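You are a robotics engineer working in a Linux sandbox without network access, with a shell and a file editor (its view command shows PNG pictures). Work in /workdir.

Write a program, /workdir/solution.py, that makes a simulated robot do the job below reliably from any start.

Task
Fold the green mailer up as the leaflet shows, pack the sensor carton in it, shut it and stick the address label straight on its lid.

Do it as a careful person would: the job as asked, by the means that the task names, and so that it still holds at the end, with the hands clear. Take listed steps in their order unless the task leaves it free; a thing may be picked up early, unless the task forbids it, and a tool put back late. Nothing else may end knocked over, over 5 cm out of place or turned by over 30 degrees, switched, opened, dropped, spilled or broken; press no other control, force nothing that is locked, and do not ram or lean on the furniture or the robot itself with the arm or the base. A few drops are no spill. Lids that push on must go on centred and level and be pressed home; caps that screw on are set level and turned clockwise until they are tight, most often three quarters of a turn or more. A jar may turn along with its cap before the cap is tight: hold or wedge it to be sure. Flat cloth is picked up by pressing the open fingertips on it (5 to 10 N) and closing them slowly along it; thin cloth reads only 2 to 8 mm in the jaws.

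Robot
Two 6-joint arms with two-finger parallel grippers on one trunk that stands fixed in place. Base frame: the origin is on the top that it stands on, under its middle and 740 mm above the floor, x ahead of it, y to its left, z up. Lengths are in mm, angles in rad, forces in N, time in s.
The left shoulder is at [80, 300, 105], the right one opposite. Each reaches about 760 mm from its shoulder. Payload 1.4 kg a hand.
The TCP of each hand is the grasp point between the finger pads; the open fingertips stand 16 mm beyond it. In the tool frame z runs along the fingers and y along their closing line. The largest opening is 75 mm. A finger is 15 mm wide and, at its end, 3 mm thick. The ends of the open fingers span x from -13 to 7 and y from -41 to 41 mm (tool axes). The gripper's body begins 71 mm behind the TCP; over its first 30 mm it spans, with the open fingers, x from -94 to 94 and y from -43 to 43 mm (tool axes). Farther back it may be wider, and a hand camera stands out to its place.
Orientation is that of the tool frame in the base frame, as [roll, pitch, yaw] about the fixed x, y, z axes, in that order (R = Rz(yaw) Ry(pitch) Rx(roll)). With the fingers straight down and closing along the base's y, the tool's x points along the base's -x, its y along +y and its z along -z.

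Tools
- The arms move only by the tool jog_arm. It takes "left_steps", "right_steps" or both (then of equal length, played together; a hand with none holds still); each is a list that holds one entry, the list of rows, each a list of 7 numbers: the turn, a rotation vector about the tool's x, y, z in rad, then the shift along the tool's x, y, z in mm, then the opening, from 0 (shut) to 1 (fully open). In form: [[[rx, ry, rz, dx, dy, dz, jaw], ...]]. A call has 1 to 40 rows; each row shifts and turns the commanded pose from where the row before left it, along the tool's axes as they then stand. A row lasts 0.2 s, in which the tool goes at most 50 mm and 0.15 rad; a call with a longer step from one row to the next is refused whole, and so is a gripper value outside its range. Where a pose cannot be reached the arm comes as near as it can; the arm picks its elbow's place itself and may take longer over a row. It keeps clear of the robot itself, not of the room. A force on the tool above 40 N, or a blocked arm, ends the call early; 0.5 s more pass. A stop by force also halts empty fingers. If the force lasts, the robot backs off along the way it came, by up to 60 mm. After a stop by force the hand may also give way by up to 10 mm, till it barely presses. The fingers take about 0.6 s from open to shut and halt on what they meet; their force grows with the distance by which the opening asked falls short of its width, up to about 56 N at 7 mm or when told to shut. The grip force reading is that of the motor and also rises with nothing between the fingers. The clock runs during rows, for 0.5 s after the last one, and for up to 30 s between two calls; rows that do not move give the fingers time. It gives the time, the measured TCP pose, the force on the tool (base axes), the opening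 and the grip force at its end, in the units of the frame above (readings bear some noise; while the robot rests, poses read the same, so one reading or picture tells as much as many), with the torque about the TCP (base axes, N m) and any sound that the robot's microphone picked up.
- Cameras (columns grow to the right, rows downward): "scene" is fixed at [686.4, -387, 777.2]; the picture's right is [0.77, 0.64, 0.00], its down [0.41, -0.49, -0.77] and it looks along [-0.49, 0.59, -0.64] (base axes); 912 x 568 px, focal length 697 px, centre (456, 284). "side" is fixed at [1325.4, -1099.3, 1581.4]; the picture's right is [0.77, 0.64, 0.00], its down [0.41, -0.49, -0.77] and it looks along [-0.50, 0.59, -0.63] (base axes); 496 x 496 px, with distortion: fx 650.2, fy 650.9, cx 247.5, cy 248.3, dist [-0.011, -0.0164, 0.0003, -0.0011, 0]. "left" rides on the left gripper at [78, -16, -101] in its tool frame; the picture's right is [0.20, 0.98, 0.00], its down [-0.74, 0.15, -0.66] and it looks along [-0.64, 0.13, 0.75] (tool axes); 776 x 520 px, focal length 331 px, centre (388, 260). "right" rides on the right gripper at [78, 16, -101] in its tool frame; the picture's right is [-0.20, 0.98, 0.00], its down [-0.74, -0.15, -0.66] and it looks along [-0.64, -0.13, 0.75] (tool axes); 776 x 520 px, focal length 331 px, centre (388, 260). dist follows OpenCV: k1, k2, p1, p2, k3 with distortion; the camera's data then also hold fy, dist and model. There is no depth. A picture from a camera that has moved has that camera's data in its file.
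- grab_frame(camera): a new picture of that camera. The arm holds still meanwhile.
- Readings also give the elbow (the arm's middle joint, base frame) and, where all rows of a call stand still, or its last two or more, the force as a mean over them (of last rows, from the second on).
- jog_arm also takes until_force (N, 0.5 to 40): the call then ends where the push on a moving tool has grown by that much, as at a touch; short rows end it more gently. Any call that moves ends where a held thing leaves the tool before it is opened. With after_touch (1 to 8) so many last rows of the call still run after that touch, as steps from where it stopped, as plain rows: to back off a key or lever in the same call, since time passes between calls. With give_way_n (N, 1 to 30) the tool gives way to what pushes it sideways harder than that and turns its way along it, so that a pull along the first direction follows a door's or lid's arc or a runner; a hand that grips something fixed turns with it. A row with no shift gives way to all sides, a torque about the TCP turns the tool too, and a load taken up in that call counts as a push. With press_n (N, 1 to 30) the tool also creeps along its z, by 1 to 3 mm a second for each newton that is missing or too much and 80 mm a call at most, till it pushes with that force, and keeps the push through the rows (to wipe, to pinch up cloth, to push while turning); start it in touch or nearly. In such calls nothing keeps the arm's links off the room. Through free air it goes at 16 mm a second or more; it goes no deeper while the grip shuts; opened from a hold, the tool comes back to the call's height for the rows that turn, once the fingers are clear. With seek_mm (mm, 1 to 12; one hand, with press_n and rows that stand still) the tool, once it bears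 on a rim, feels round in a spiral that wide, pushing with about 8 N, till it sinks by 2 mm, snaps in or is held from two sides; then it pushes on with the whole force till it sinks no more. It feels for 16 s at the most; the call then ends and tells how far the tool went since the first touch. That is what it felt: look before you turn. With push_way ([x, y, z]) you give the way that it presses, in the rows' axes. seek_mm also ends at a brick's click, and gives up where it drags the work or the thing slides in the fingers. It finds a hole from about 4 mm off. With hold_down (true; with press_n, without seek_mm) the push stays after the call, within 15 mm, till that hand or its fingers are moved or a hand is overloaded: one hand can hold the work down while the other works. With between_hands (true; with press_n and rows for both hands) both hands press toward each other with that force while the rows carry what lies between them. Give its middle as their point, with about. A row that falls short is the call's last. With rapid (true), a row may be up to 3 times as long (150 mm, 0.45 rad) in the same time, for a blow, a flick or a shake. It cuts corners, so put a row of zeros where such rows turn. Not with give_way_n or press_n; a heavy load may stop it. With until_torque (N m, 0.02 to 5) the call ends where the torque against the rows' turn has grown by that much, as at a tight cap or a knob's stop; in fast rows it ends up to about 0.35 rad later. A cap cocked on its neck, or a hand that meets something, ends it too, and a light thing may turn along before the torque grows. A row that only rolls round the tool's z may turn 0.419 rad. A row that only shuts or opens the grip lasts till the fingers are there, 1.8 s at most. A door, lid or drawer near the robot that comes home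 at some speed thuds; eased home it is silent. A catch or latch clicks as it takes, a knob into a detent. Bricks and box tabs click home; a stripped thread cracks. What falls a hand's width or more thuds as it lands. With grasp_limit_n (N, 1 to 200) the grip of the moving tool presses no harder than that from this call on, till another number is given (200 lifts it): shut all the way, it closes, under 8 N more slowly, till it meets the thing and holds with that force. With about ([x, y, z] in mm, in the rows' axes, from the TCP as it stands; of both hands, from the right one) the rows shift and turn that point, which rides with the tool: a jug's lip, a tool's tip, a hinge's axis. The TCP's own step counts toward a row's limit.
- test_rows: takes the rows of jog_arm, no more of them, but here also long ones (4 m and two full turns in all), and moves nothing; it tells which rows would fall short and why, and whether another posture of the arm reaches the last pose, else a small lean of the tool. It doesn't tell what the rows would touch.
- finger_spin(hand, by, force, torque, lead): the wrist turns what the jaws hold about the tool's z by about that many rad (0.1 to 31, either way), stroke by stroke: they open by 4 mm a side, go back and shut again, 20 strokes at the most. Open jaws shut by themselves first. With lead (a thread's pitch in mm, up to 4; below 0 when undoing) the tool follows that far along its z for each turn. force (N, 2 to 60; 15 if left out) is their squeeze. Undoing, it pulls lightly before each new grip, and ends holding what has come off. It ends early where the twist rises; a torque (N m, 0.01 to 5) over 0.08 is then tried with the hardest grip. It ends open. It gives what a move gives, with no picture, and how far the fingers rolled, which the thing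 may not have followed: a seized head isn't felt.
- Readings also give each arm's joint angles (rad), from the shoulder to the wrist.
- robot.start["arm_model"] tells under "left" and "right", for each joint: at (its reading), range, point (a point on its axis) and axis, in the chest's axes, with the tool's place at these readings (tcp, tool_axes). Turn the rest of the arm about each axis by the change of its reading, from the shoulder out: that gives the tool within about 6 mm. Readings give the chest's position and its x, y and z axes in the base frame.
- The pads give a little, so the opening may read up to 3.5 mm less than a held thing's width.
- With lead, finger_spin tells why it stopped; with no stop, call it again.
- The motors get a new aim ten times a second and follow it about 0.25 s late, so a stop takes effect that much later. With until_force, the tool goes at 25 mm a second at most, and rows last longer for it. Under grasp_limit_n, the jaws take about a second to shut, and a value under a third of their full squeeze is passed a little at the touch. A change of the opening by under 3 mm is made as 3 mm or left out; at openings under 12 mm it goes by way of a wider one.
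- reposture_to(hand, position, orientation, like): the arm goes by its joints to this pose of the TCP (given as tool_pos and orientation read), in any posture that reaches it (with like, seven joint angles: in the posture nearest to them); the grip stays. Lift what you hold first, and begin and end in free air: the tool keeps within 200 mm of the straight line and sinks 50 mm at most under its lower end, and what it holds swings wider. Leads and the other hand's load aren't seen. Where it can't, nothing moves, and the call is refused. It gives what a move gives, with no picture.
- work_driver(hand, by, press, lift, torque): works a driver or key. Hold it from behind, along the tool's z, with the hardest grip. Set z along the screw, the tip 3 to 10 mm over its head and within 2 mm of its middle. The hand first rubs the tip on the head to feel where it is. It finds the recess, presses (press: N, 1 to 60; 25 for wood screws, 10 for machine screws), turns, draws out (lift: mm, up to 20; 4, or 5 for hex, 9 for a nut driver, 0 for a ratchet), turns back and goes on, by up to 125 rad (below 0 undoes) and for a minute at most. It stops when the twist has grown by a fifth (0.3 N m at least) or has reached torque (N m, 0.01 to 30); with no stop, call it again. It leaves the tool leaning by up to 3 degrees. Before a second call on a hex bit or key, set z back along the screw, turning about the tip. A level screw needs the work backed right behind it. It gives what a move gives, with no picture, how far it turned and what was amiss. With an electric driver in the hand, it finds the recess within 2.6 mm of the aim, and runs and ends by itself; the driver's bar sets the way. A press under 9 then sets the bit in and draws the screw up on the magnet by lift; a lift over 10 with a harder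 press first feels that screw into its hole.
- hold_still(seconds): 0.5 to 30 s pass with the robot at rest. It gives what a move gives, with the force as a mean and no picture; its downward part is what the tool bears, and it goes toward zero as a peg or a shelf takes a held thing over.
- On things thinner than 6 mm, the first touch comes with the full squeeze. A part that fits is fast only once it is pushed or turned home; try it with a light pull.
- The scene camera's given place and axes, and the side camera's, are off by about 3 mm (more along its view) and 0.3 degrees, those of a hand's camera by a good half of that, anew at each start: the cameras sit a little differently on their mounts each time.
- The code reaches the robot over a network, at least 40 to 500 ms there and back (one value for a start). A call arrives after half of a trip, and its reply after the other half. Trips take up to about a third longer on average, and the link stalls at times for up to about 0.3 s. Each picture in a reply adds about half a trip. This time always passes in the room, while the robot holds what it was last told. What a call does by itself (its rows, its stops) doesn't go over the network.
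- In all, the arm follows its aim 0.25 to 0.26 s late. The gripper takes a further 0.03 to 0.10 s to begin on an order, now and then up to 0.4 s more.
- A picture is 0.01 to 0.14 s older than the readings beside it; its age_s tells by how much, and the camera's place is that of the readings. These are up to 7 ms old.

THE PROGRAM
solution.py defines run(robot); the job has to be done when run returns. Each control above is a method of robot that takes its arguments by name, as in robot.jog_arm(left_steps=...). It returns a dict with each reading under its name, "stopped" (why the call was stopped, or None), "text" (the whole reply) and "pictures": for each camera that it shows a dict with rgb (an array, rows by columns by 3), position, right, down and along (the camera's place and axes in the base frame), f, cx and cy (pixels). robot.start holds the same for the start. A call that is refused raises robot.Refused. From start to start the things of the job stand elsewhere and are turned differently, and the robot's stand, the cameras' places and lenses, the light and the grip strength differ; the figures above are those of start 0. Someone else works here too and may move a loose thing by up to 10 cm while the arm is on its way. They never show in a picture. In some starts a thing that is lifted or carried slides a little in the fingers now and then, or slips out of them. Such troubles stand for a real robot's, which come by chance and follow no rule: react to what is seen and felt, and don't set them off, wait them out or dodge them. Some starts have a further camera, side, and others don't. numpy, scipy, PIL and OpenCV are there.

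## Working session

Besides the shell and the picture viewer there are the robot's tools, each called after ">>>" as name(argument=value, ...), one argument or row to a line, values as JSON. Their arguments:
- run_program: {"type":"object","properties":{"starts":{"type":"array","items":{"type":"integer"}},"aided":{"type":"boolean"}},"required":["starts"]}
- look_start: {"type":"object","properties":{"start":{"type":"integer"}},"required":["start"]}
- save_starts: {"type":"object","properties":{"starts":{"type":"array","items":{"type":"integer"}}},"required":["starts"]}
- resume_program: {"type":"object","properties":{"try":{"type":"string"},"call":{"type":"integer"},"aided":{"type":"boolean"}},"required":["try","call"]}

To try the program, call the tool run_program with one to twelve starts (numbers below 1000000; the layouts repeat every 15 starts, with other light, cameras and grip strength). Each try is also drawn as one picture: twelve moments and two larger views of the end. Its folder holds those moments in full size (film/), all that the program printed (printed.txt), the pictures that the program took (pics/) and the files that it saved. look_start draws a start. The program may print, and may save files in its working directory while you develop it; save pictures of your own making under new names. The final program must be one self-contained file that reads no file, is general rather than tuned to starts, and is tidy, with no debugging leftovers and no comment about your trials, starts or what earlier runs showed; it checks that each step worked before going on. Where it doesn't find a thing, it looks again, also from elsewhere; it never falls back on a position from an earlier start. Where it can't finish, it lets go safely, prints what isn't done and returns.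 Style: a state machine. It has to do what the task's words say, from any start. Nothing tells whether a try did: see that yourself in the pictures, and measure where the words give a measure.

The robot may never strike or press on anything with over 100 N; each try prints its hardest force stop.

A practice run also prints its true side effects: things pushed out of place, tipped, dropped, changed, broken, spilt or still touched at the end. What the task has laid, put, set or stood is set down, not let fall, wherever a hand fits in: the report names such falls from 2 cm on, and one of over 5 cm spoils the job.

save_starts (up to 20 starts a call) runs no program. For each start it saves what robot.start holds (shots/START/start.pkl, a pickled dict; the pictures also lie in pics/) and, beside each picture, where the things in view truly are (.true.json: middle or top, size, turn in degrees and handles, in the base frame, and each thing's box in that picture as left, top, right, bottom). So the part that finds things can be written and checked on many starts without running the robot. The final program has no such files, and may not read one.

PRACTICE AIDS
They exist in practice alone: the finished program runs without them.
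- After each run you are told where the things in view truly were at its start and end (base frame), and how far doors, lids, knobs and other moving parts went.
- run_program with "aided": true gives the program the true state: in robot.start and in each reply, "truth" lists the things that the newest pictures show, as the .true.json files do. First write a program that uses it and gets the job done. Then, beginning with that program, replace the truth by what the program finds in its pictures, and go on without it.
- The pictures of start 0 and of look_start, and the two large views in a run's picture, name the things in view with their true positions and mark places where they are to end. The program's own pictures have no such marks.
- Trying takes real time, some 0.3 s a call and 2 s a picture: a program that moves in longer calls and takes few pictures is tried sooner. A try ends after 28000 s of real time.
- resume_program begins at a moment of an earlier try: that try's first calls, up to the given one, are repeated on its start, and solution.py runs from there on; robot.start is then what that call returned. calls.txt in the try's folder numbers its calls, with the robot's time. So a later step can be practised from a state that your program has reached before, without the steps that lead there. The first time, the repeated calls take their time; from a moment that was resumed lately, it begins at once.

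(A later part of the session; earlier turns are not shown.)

```bash
cd /workdir; cat src/a_geom.py src/c_motion.py
```

```text
import cv2
import numpy as np
from scipy.ndimage import map_coordinates
from scipy.spatial import ConvexHull, cKDTree
from scipy.spatial.transform import Rotation

LEFT, RIGHT = "left", "right"
HANDS = (LEFT, RIGHT)
X, Y, Z = np.eye(3)


# ---------------------------------------------------------------- geometry

def vec(*v):
    return np.array(v, float)


def unit(v):
    return np.asarray(v, float) / np.linalg.norm(v)


def sin(degrees):
    return np.sin(np.radians(degrees))


def cos(degrees):
    return np.cos(np.radians(degrees))


def cross(a, b):
    return vec(a[1] * b[2] - a[2] * b[1], a[2] * b[0] - a[0] * b[2], a[0] * b[1] - a[1] * b[0])


def rotv(v):
    return cv2.Rodrigues(np.asarray(v, float))[0]


def logv(R):
    return Rotation.from_matrix(R).as_rotvec()


def rot(axis, degrees):
    return rotv(np.asarray(axis, float) * np.radians(degrees))


def frame(p=(0, 0, 0), R=np.eye(3), blank=np.eye(4)):
    T = blank.copy()
    T[:3, :3], T[:3, 3] = R, p
    return T


def inv(T):
    return frame(-T[:3, :3].T @ T[:3, 3], T[:3, :3].T)


def apply(T, points):
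    return np.asarray(points, float) @ T[:3, :3].T + T[:3, 3]


def turn_about(point, axis, degrees):
    R = rot(axis, degrees)
    return frame(point - R @ point, R)


def blend(A, B, t):
    R = A[:3, :3] @ rotv(t * logv(A[:3, :3].T @ B[:3, :3]))
    return frame(A[:3, 3] * (1 - t) + B[:3, 3] * t, R)


def orthonormal(M):
    u, _, vt = np.linalg.svd(M)
    return u @ vt


def attitude(along, camera_side):
    """Tool axes with the fingers pointing `along` and the camera toward `camera_side`."""
    z = unit(along)
    x = unit(camera_side - z * (z @ camera_side))
    return np.array([x, cross(z, x), z]).T


def aimed(heading, pitch, roll):
    """Tool axes with the fingers toward `heading`, `pitch` under the level; the camera is on top at roll 0."""
    return rot(Z, heading) @ rot(Y, 90 + pitch) @ rot(Z, 180 + roll)


def placed(point, R, tool_point):
    """The tool pose with axes R that puts `tool_point` (tool frame) at `point`."""
    return frame(np.asarray(point, float) - R @ np.asarray(tool_point, float), R)


def cuboid(xs, ys, zs):
    return np.array([(x, y, z) for x in xs for y in ys for z in zs], float)


# ---------------------------------------------------------------- the arms

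JOINTS = [0, 1, 3, 4, 5, 6]
SERVO_STIFFNESS = vec(80, 80, 80, 10, 10, 10)  # N m / rad
TIP = vec(-3, 0, 16)                           # middle of the fingertips, tool frame
BALL = np.array([unit(p) for p in cuboid((-1, 0, 1), (-1, 0, 1), (-1, 0, 1)) if p.any()])


class Arm:
    """Kinematics of one arm, in terms of its readings."""

    def __init__(self, start, hand):
        model, chest = start["arm_model"][hand], vec(*start["chest position"])
        self.home = np.array(model["at"])[JOINTS]
        self.limits = np.array(model["range"])[JOINTS]
        self.points = np.array(model["point"])[JOINTS] + chest
        self.axes = np.array([unit(a) for a in np.array(model["axis"])[JOINTS]])
        self.tool = frame(model["tcp"] + chest, orthonormal(np.array(model["tool_axes"]).T))
        self.camera_y = -18 if hand == LEFT else 18
        self.parts = {}
        self.limits[1, 0] = -0.9    # the upper arm doesn't lean far back
        self.limits[2] = 0.35, 2.8  # the elbow is neither straight nor folded onto the arm
        wrist = self.points[5] + self.axes[5] * ((self.points[4] - self.points[5]) @ self.axes[5])
        self.wrist = apply(inv(self.tool), wrist)
        self.radial, self.across = np.cross(self.axes[1], Z), np.cross(self.axes[5], self.axes[4])
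        self.plane = [self.flat(point) for point in (*self.points[1:4], wrist)]

    def chain(self, q):
        """The tool pose, and a point on and the direction of each joint's axis."""
        T, points, axes = np.eye(4), [], []
        for p, a, d in zip(self.points, self.axes, q - self.home):
            points.append(apply(T, p))
            axes.append(T[:3, :3] @ a)
            R = rotv(a * d)
            T = T @ frame(p - R @ p, R)
        return T @ self.tool, np.array(points), np.array(axes)

    def pose(self, q):
        return self.chain(q)[0]

    def jacobian(self, q):
        T, points, axes = self.chain(q)
        return T, np.vstack([np.cross(axes, T[:3, 3] - points).T, axes.T])

    def flat(self, point):
        """A place in the arm's plane at its home readings, as reach + 1j * height."""
        return (point - self.points[0]) @ self.radial + 1j * point[2]

    def solve(self, T):
        """The joint angles for pose T, stops aside; None if it is too far."""
        wrist = apply(T, self.wrist) - self.points[0]
        swing = np.angle((wrist[0] + 1j * wrist[1]) / (self.radial[0] + 1j * self.radial[1]))
        R = rotv(-swing * Z) @ T[:3, :3] @ self.tool[:3, :3].T
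        now, home = R @ self.axes[5], self.axes[5]
        yaw = np.arcsin(home @ self.axes[1]) - np.arcsin(np.clip(now @ self.axes[1], -1, 1))
        yaw *= np.sign(self.across @ self.axes[1])
        pitch = -np.angle((now @ self.radial + 1j * now[2]) / (home @ self.radial + 1j * home[2]))
        shoulder, elbow, knuckle, rest = self.plane
        goal = (np.hypot(*wrist[:2]) + 1j * (wrist[2] + self.points[0][2])
                - (rest - knuckle) * np.exp(-1j * pitch) - shoulder)
        upper, fore = elbow - shoulder, knuckle - elbow
        cosine = (abs(goal) ** 2 + abs(upper) ** 2 - abs(fore) ** 2) / (2 * abs(goal) * abs(upper))
        if abs(cosine) > 1:
            return None
        raised = goal / abs(goal) * abs(upper) * np.exp(1j * np.arccos(cosine))
        first, second = -np.angle(raised / upper), -np.angle((goal - raised) / fore)
        rolled = (rotv(pitch * self.axes[1]) @ rotv(yaw * self.axes[4])).T @ R @ self.axes[4]
        roll = np.arctan2(rolled @ self.across, rolled @ self.axes[4])
        turns = vec(swing * self.axes[0][2], first, second - first, pitch - second, yaw, roll)
        middle = self.limits.mean(1)
        return middle + (self.home + turns - middle + np.pi) % (2 * np.pi) - np.pi

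    def margin(self, q):
        """The least distance of the joints from their stops."""
        return -np.inf if q is None else np.minimum(q - self.limits[:, 0], self.limits[:, 1] - q).min()

    def weight_torques(self, q):
        """Rough torques (N m) that the arm's own weight puts on its joints."""
        T, P, axes = self.chain(q)
        places = np.array([(P[1] + P[2]) / 2, (P[2] + P[3]) / 2, P[3], P[4], P[5], apply(T, (-44, 0, -90))])
        masses, borne_by = vec(1.4, 1.0, 0.4, 0.4, 0.4, 0.7), vec(1, 2, 3, 3, 4, 5)
        borne = masses * (borne_by >= np.arange(6)[:, None])
        levers = borne @ places - borne.sum(1)[:, None] * P
        return 9.8e-3 * (levers[:, 0] * axes[:, 1] - levers[:, 1] * axes[:, 0])

    def hand_parts(self, gap):
        """The convex bodies (tool frame) that cover the two fingers, the rail, the motor and the camera."""
        gap = round(gap)
        if gap not in self.parts:
            tip = np.array([(4, 0, 16), (-9, 0, 16), (4, 3, 16), (-9, 3, 16), (5, 0, -17), (-40, 0, -17),
                            (5, 8, -17), (-40, 8, -17)], float) + (0, gap / 2, 0)
            root = np.array([(5, 0, -17), (-40, 0, -17), (5, 8, -17), (-40, 8, -17), (5, -2, -52), (5, 27, -42),
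                             (-108, -2, -52), (-108, 34, -44)], float) + (0, gap / 2, 0)
            half, mirror = max(56, gap / 2 + 45), (1, -1, 1)
            self.parts[gap] = [Body(points) for points in (
                tip, tip * mirror, root, root * mirror, cuboid((-100, 5), (-half, half), (-82, -50)),
                cuboid((-76, -16), (-30, 30), (-215, -82)), cuboid((-16, 80), (-24, 24), (-124, -108)),
                BALL * 22 + (86, self.camera_y, -111))]
        return self.parts[gap]

    def links(self, joint_points):
        """The foot and the links as capsules: two ends and a radius each."""
        P = joint_points
        return [(P[0] * (1, 1, 0) + 30 * Z, P[1], 52), (P[1], P[2], 48), (P[2], P[3], 68), (P[3], P[5], 48)]


class Body:
    """A convex body."""

    def __init__(self, points):
        hull = ConvexHull(points)
        self.corners, self.planes = points[hull.vertices], np.unique(hull.equations.round(4), axis=0)
        pairs = self.corners[:, None], self.corners[None]
        spots = np.vstack([(pairs[0] * t + pairs[1] * (1 - t)).reshape(-1, 3) for t in (0, 0.2, 0.4)])
        self.cloud = np.vstack([self.corners, spots[np.unique((spots / 16).round(), axis=0, return_index=True)[1]]])

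    def distance(self, points):
        return (points @ self.planes[:, :3].T + self.planes[:, 3]).max(1).min()


def capsule_distance(points, a, b, radius):
    along = np.clip((points - a) @ (b - a) / ((b - a) @ (b - a)), 0, 1)
    return np.linalg.norm(points - a - along[:, None] * (b - a), axis=1).min() - radius


# ---------------------------------------------------------------- the mailer
# Mailer frame: origin on the table under the middle of the base, x toward the front wall, z up.
# Sides are named by the sign of y.

CARD = 3.0
HALF_DEPTH, HALF_WIDTH = 56.5, 88.0
WALL = 58.0
SIDES = (1, -1)


class Panel:
    """One stiff panel of the blank; it folds upward about its crease."""

    def __init__(self, parent, crease, outward, corners, cut):
        self.parent = parent
        self.crease = vec(*crease, CARD / 2)
        self.outward = vec(*outward, 0)
        self.axis = np.cross(self.outward, Z)
        self.corners = np.array(corners, float)
        self.length = ((self.corners - crease) @ outward).max()
        self.stiffness = 0.031 * np.ptp(self.corners @ self.axis[:2])  # N mm / degree
        middle = self.corners.mean(0)
        self.spots, self.normals = np.zeros((0, 3)), np.zeros((0, 3))
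        for line in cut:
            line = np.array(line, float)
            for a, b in zip(line, line[1:]):
                count = int(np.linalg.norm(b - a) / 4)
                along = unit(b - a)
                normal = vec(along[1], -along[0], 0)
                normal *= np.sign(normal[:2] @ (a - middle))
                spots = a + (b - a) * ((np.arange(count) + 0.5) / max(count, 1))[:, None]
                self.spots = np.vstack([self.spots, np.c_[spots, np.zeros(count)]])
                self.normals = np.vstack([self.normals, np.tile(normal, (count, 1))])
        hull = cv2.convexHull(self.corners.astype(np.float32))[:, 0].astype(float)
        edges = np.roll(hull, -1, 0) - hull
        inward = np.c_[-edges[:, 1], edges[:, 0]] / np.linalg.norm(edges, axis=1)[:, None]
        self.fence = inward, (inward * hull).sum(1)
        low, high = hull.min(0), hull.max(0)
        grid = cuboid(np.arange(low[0], high[0], 12), np.arange(low[1], high[1], 12), [0])[:, :2]
        rim = [a + e * t for a, e in zip(hull, edges) for t in np.arange(0, 1, 7 / np.linalg.norm(e))]
        cloud = np.vstack([grid[self.depth_inside(grid) > 4], rim])
        self.cloud = np.c_[cloud, np.full(len(cloud), CARD / 2)]

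    def depth_inside(self, xy):
        return (xy @ self.fence[0].T - self.fence[1]).min(-1)


def make_panels():
    def both(half):
        return half + [(u, -v) for u, v in half[::-1]]

    def each(*lines):
        return [[(u, s * v) for u, v in line] for line in lines for s in SIDES]

    tuck = [(-225, 73.3), (-258, 72.6), (-267.4, 69.2), (-273.2, 63), (-276.5, 55)]
    panels = {
        "base": Panel(None, (0, 0), (1, 0), both([(-56.5, 88), (56.5, 88)]),
                      each([(19, 80.0), (41, 80.0)], [(-19, 80.0), (-41, 80.0)])),
        "front": Panel("base", (56.5, 0), (1, 0), both([(56.5, 85), (114.5, 85)]),
                       each([(114.5, 12), (114.5, 84)])),
        "back": Panel("base", (-56.5, 0), (-1, 0), both([(-56.5, 85), (-115, 85)]), []),
        "lid": Panel("back", (-115, 0), (-1, 0), both([(-115, 77), (-225, 77)]), []),
        "tuck": Panel("lid", (-225, 0), (-1, 0), both(tuck), [both(tuck)]),
    }
    for s in SIDES:
        def side(points):
            return [(u, s * v) for u, v in points]

        for wall, f in (("front", 1), ("back", -1)):
            ear = side([(f * u, v) for u, v in
                        [(112.5, 85), (111, 113), (97, 138), (63.5, 138), (60.5, 135), (60, 85)]])
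            panels[wall + " ear", s] = Panel(wall, (0, s * 85), (0, s), ear, [ear])
        outer = side([(58.2, 88), (58.2, 146.4), (-58.2, 146.4), (-58.2, 88)])
        panels["outer", s] = Panel("base", (0, s * 88), (0, s), outer, [outer[:2], outer[2:]])
        panels["top", s] = Panel(("outer", s), (0, s * 146.4), (0, s),
                                 side([(54, 146.4), (54, 153), (-54, 153), (-54, 146.4)]), [])
        inner = side([(54, 153), (51.1, 209.6), (-51.1, 209.6), (-54, 153)])
        panels["inner", s] = Panel(("top", s), (0, s * 153), (0, s), inner,
                                   [side([(54, 153), (51.1, 209.6), (41, 209.6)]), side([(19, 209.6), (-19, 209.6)]),
                                    side([(-41, 209.6), (-51.1, 209.6), (-54, 153)])])
        wing = side([(-218.3, 77), (-201.3, 126.7), (-164, 126.7), (-155, 121.5), (-142.6, 113), (-128.8, 101),
                     (-118.6, 85.3), (-117, 77)])
        panels["wing", s] = Panel("lid", (0, s * 77), (0, s), wing, [wing[:-1]])
    return panels


PANELS = make_panels()
CREASES = list(PANELS)[1:]


def panel_frames(base, angles):
    """For each panel the motion that takes it from the flat blank to where it is."""
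    frames = {"base": base}
    for name in CREASES:
        panel = PANELS[name]
        frames[name] = frames[panel.parent] @ turn_about(panel.crease, panel.axis, angles[name])
    return frames


def panels_hit(frames, eye, points):
    """For each panel, how far along the rays from `eye` (1 = at `points`) it is met; inf for a miss."""
    hits = {}
    for name, T in frames.items():
        back = inv(T)
        start, ends = apply(back, eye), apply(back, points)
        face = CARD if start[2] > CARD / 2 else 0.0
        rays = ends - start
        t = (face - start[2]) / np.where(np.abs(rays[:, 2]) < 1e-9, 1e-9, rays[:, 2])
        inside = PANELS[name].depth_inside(start[:2] + rays[:, :2] * t[:, None]) > 0
        hits[name] = np.where(inside & (t > 0), t, np.inf)
    return hits
from b_vision import *
from itertools import islice, product


# ---------------------------------------------------------------- moving

class Failed(Exception):
    """A step did not work."""


class Crowded(Failed):
    """The robot wants more room between its arms."""


class Step:
    """A true pose of the tool, its opening, and what it is to exert there (N at `point`, N mm).

    For planning it also tells how the mailer will then stand and which panels may be touched.
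    """

    def __init__(self, pose, gap=0.0, force=(0, 0, 0), point=TIP, torque=(0, 0, 0), frames=None, touch=()):
        self.pose, self.gap, self.frames, self.touch = pose, gap, frames, touch
        self.force, self.point, self.torque, self.beside = force, point, torque, None

    def wrench(self):
< truncated lines 357-380 >
...y(tool, np.vstack([part.cloud for part in cell.arms[name].hand_parts(gap)]))

    def over_table(self, points):
        return np.maximum(points[..., 2], points[..., 0] - self.cell.table_edge - 5).min()

    def clearances(self, q, gap):
        """Room (mm) of the fingertips to the things, of the rest of the arm to them, and to the robot."""
        tool, points, axes = self.cell.tracker.true_chain(self.hand, q)
        parts, links = self.arm.hand_parts(gap), self.arm.links(points)
        local = apply(inv(tool), self.cloud)
        local = np.vstack([local[np.abs(local + 90 * Z).max(1) < 170], 999 * Z])
        rooms = [min(part.distance(local) - CARD / 2, self.over_table(apply(tool, part.cloud))) for part in parts]
        rooms += [min(capsule_distance(self.cloud, *link), self.over_table(link[1]) - link[2]) for link in links[1:]]
        corners = apply(tool, np.vstack([part.corners for part in parts[2:]]))
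        spine = np.vstack([a + (b - a) * np.linspace(0, 1, 7)[:, None] for a, b, _ in links[2:]])
        local = apply(inv(tool), self.other_hand)
        other = [part.distance(local) for part in parts]
        other += [capsule_distance(self.other_hand, *link) for link in links[2:]]
        other += [min(capsule_distance(corners, *link), capsule_distance(spine, *link) - 50) for link in self.other_links]
        own = [capsule_distance(corners, *capsule) for capsule in MAST + links[:2]]
        own += [capsule_distance(spine, *capsule) - 50 for capsule in MAST]
        own.append((points[5] - points[0]) @ cross(axes[1], Z) - 60)
        return min(rooms[:2]), min(rooms[2:]), min(min(own) - 5, (min(other) - self.cell.berth) / 2.5)

    def room(self, q, gap):
        return min(self.clearances(q, gap))

    def route(self, start, goal, gap, wanted=18.0):
        """Joint waypoints from start to goal that keep clear, by growing a tree from each end."""
        reach = vec(400, 400, 350, 220, 220, 110)
        ends = [(q, min(wanted, self.room(q, gap) - 1)) for q in (start, goal)]

        def length(a, b):
            return np.linalg.norm((a - b) * reach, axis=-1)

        def clear_up_to(a, b, widening=0.12):
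            last, count = a, int(length(a, b) / 14) + 1
            for q in a + (b - a) * (np.arange(1, count + 1) / count)[:, None]:
                need = min([wanted] + [least + widening * length(q, end) for end, least in ends])
                if self.room(q, gap) < need:
                    return last, False
                last = q
            return b, True

        def shortened(way):
            result, at = [], 0
            while at < len(way) - 1:
                at = next((i for i in range(len(way) - 1, at + 1, -1) if clear_up_to(way[at], way[i])[1]), at + 1)
                result.append(way[at])
            return result

        def drawn_back(q):
            pose = self.arm.pose(q)
            shifts = [-pose[:3, 2] * 45, 45 * Z, 80 * Z - pose[:3, 2] * 40, -pose[:3, 2] * 110]
            ends = [self.arm.solve(frame(shift) @ pose) for shift in shifts]
            return [[q]] + [[q, end] for end in ends if self.arm.margin(end) > 0.03 and clear_up_to(q, end, 0.02)[1]]

        if clear_up_to(start, goal)[1]:
            return [goal]
        trees = [drawn_back(start), drawn_back(goal)]
        for first, second in sorted(product(*trees), key=lambda pair: len(pair[0] + pair[1])):
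            if clear_up_to(first[-1], second[-1])[1]:
                return shortened(first + second[::-1])
        random = np.random.default_rng(0)
        low, high = (self.arm.limits + (0.08, -0.08)).T
        for attempt in range(250):
            centre = start + (goal - start) * random.random()
            aim = np.clip(centre + random.standard_normal(6) * (50 + attempt) / reach, low, high)
            ways = []
            for tree in trees if attempt % 2 else trees[::-1]:
                way = tree[length(np.array([way[-1] for way in tree]), aim).argmin()]
                aim, arrived = clear_up_to(way[-1], aim)
                if aim is way[-1]:
                    break
                tree.append(way + [aim])
                ways.append(tree[-1])
            if len(ways) == 2 and arrived:
                first, second = ways if attempt % 2 else ways[::-1]
                return shortened(first + second[-2::-1])
        if wanted > 5:
            return self.route(start, goal, gap, wanted / 2.2)
        raise Failed("found no free way for the %s arm" % self.hand)


BERTHS = (5, 25, 40, 60)  # mm kept from the other arm; the next is tried when the robot wants more


def opposite(hand):
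    return RIGHT if hand == LEFT else LEFT


PARKING = {hand: frame((290, y, 160), attitude(vec(0.3, 0, -1), vec(-1, y / 400, 0)))
           for hand, y in ((LEFT, 410), (RIGHT, -410))}


class Cell:
    """The robot, moved by true poses, and what is known of the things around it."""

    def __init__(self, robot):
        self.robot, self.readings = robot, robot.start
        self.arms = {hand: Arm(robot.start, hand) for hand in HANDS}
        self.tracker = Tracker(self.arms)
        self.aim = {hand: read_pose(robot.start, hand) for hand in HANDS}
        self.opening = {hand: self.gap(hand) for hand in HANDS}
        self.berth = BERTHS[0]
        self.correction = {hand: np.zeros(3) for hand in HANDS}
        self.things, self.table_edge, self.holding, self.adrift = {}, np.inf, {}, set()
        self.parking = {hand: self.arms[hand].solve(PARKING[hand]) for hand in HANDS}

    def joints(self, hand):
        return read_joints(self.readings, hand)

    def pose(self, hand):
        return self.tracker.true_pose(self.readings, hand)

    def gap(self, hand):
        return self.readings[hand + "_finger_gap"]

    def view(self, camera):
        view = View(camera, self.robot.grab_frame(camera=camera)["pictures"][camera], self.readings)
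        self.tracker.locate(view)
        return view

    def where(self, hand):
        return self.joints(hand), self.gap(hand)

    def planned_joints(self, hand, step):
        q = self.arms[hand].solve(step.pose)
        return None if q is None else q - self.tracker[hand, "zero"]

    def rate(self, hand, steps, floor=0.0):
        """The least room (about mm) that these steps (with no hand named: pairs of steps) leave,
        to things, to the robot and to the joints' stops."""
        checked, worst = [], np.inf
        for hand, step in product([hand], steps) if hand else (item for pair in steps for item in pair.items()):
            q = self.planned_joints(hand, step)
            worst = min(worst, np.degrees(self.arms[hand].margin(q)) - 3)
            if worst < floor:
                return -np.inf
            checked.append((hand, q, step))
        for hand, q, step in checked[::-2] + checked[-2::-2]:
            other = step.beside and (self.planned_joints(opposite(hand), step.beside), step.beside.gap)
            tips, rest, robot = Obstacles(self, hand, step.frames, other, step.touch).clearances(q, step.gap)
            worst = min(worst, rest + 2, robot)
            if worst < floor:
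                return -np.inf
        return worst

    def ranked(self, steps_of, options, count=1, ample=14.0):
        """The best few of options (bonus, hand, details), by the room that `steps_of(*details)` leave plus bonus."""
        found = []
        for bonus, hand, details in sorted(options, key=lambda option: -option[0]):
            bar = found[-1][0] if len(found) == count else -np.inf
            if ample + bonus > bar:
                score = bonus + min(ample, self.rate(hand, steps_of(*details), max(0.0, bar - bonus)))
                if score > bar:
                    found = sorted(found + [(score, hand, details)], key=lambda plan: -plan[0])[:count]
        return found

    def choose(self, what, steps_of, options):
        for _, hand, details in self.ranked(steps_of, options):
            return hand, details
        raise Failed("found no room to " + what)

    def aims(self, hand, steps):
        """The poses to command for these steps: soft joints need a lead to exert a force."""
        arm, result = self.arms[hand], []
        for step in steps:
            q = self.tracker.joints_for(hand, frame(self.correction[hand]) @ step.pose)
            if q is None:
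                raise Failed("the %s arm can't reach a pose" % hand)
            lead = arm.jacobian(q)[1].T @ step.wrench() / 1000 / SERVO_STIFFNESS
            result.append((arm.pose(np.clip(q + lead, *(arm.limits + (0.01, -0.01)).T)), step.gap))
        return result

    def as_rows(self, hand, aims):
        moves = [inv(before) @ pose for (before, _), (pose, _) in zip([(self.aim[hand], 0), *aims], aims)]
        return {hand + "_steps": [[np.r_[logv(move[:3, :3]), move[:3, 3], np.clip(gap / 75, 0, 1)].tolist()
                                   for move, (_, gap) in zip(moves, aims)]]}

    def passes(self, hand, aims):
        """Ask the robot whether it would let the hand go through these aims beside the other arm."""
        if opposite(hand) not in self.holding and self.parked(opposite(hand)):
            return True
        rows = self.as_rows(hand, aims[::-1 - len(aims) // 40][::-1])
        return "other arm" not in self.robot.test_rows(**rows)["text"]

    def play(self, aims, pace, turn=0.14, **options):
        """Run through the aims of one hand or both, by at most `pace` mm a row. False if it was stopped."""
        rows, last = {hand: [] for hand in aims}, {hand: (self.aim[hand], self.opening[hand]) for hand in aims}
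        for index in range(max(map(len, aims.values()))):
            goals = {hand: way[min(index, len(way) - 1)] for hand, way in aims.items()}
            moves = [inv(last[hand][0]) @ goal[0] for hand, goal in goals.items()]
            count = int(max(max(np.linalg.norm(M[:3, 3]) / pace, np.linalg.norm(logv(M[:3, :3])) / turn)
                            for M in moves)) + 1
            for hand, (pose, gap) in goals.items():
                before = last[hand][1] if min(last[hand][1], gap) > 12 else gap
                rows[hand] += [(blend(last[hand][0], pose, t), before * (1 - t) + gap * t)
                               for t in np.arange(1, count + 1) / count]
            last = goals
        for first in range(0, len(rows[hand]), 40):
            call = {}
            for hand in aims:
                part = rows[hand][first:first + 40]
                call.update(self.as_rows(hand, part))
                self.aim[hand], self.opening[hand] = part[-1]
            self.readings = self.robot.jog_arm(**call, **options)
            astray = [hand for hand in aims
                      if self.readings["stopped"] or hand + " hand out of reach" in self.readings["text"]]
            for hand in astray:
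                self.aim[hand] = read_pose(self.readings, hand)
                self.adrift.add(hand)
            if astray:
                return False
        return True

    def anchor(self, hand):
        """After a stop the robot's aim is known only roughly: set it anew, in free air."""
        if hand in self.adrift:
            aim = self.aim[hand]
            self.readings = self.robot.reposture_to(
                hand=hand, position=aim[:3, 3].tolist(), like=self.readings[hand + "_joint angles"],
                orientation=Rotation.from_matrix(aim[:3, :3]).as_euler("xyz").tolist())
            self.adrift.discard(hand)

    def move(self, hand, steps, pace=15, **options):
        return self.play({hand: self.aims(hand, steps)}, pace, **options)

    def trim(self, hand, step, axes=np.eye(3), times=2):
        """Correct this and the following commands by what the fingertips miss of a step, along the given axes."""
        for _ in range(times):
            miss = axes.T @ axes @ (apply(step.pose, TIP) - apply(self.pose(hand), TIP))
            if np.linalg.norm(miss) < 1.2:
                break
            miss *= min(1, 15 / np.linalg.norm(miss))
            self.correction[hand] += miss
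            self.play({hand: [(frame(miss) @ self.aim[hand], self.opening[hand])]}, 10)

    def softness(self, hand, direction):
        """By how many mm the fingertips give way in a direction to a newton along it."""
        arm = self.arms[hand]
        torques = arm.jacobian(self.joints(hand))[1].T @ Step(self.aim[hand], force=direction).wrench()
        return (torques ** 2 / SERVO_STIFFNESS).sum() / 1000

    def bear(self, hand, force):
        """Make the fingertips exert a further force where they are."""
        arm = self.arms[hand]
        q = arm.solve(self.aim[hand])
        lead = arm.jacobian(q)[1].T @ Step(self.aim[hand], force=force).wrench() / 1000 / SERVO_STIFFNESS
        self.play({hand: [(arm.pose(q + lead), self.opening[hand])]}, 10)

    def hold_down(self, hand, force, gap):
        """Press down until released; the fingers then open to `gap`."""
        self.holding[hand] = self.aim[hand], gap
        self.bear(hand, -force * Z)

    def release(self):
        while self.holding:
            hand, (unloaded, gap) = self.holding.popitem()
            self.play({hand: [(unloaded, self.opening[hand])]}, 10)
            self.draw_off(hand, gap, 45)

    def draw_off(self, hand, gap, distance):
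        """Open the fingers where they are and draw them back."""
        self.opening[hand], aim = gap, self.aim[hand]
        self.play({hand: [(aim, gap)] * 3 + [(aim @ frame(-distance * Z), gap)]}, 15)

    def set_gap(self, hand, gap, **options):
        self.opening[hand] = gap
        return self.play({hand: [(self.aim[hand], gap)]}, 1, **options)

    def travel(self, hand, pose, gap=0.0):
        """Go through free air to a pose."""
        arm, start = self.arms[hand], self.joints(hand)
        goal = self.tracker.joints_for(hand, pose)
        if goal is None:
            raise Failed("the %s arm can't reach a pose" % hand)
        obstacles = Obstacles(self, hand, other=self.where(opposite(hand)))
        for wanted in (18, 28, 40):
            way, aims = [start] + obstacles.route(start, goal, max(gap, self.gap(hand)), wanted), []
            for a, b in zip(way, way[1:]):
                count = int(np.abs((b - a) * (1.2, 1.2, 1, 1, 1, 1)).max() / 0.11) + 1
                aims += [(arm.pose(a + (b - a) * t), gap) for t in np.arange(1, count + 1) / count]
            if self.passes(hand, aims):
                break
        else:
            raise Crowded("the %s arm can't get past the other one" % hand)
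        self.correction[hand][:] = 0
        if not self.play({hand: aims}, 48, 0.148):
            raise Failed("the %s arm met something on its way" % hand)
        self.anchor(hand)

    def parked(self, hand):
        return np.abs(self.joints(hand) - self.parking[hand]).max() < 0.15

    def park(self, hand):
        if hand not in self.holding and not self.parked(hand):
            self.travel(hand, PARKING[hand])

    def wait(self, seconds):
        self.readings = self.robot.hold_still(seconds=max(0.5, seconds))
```

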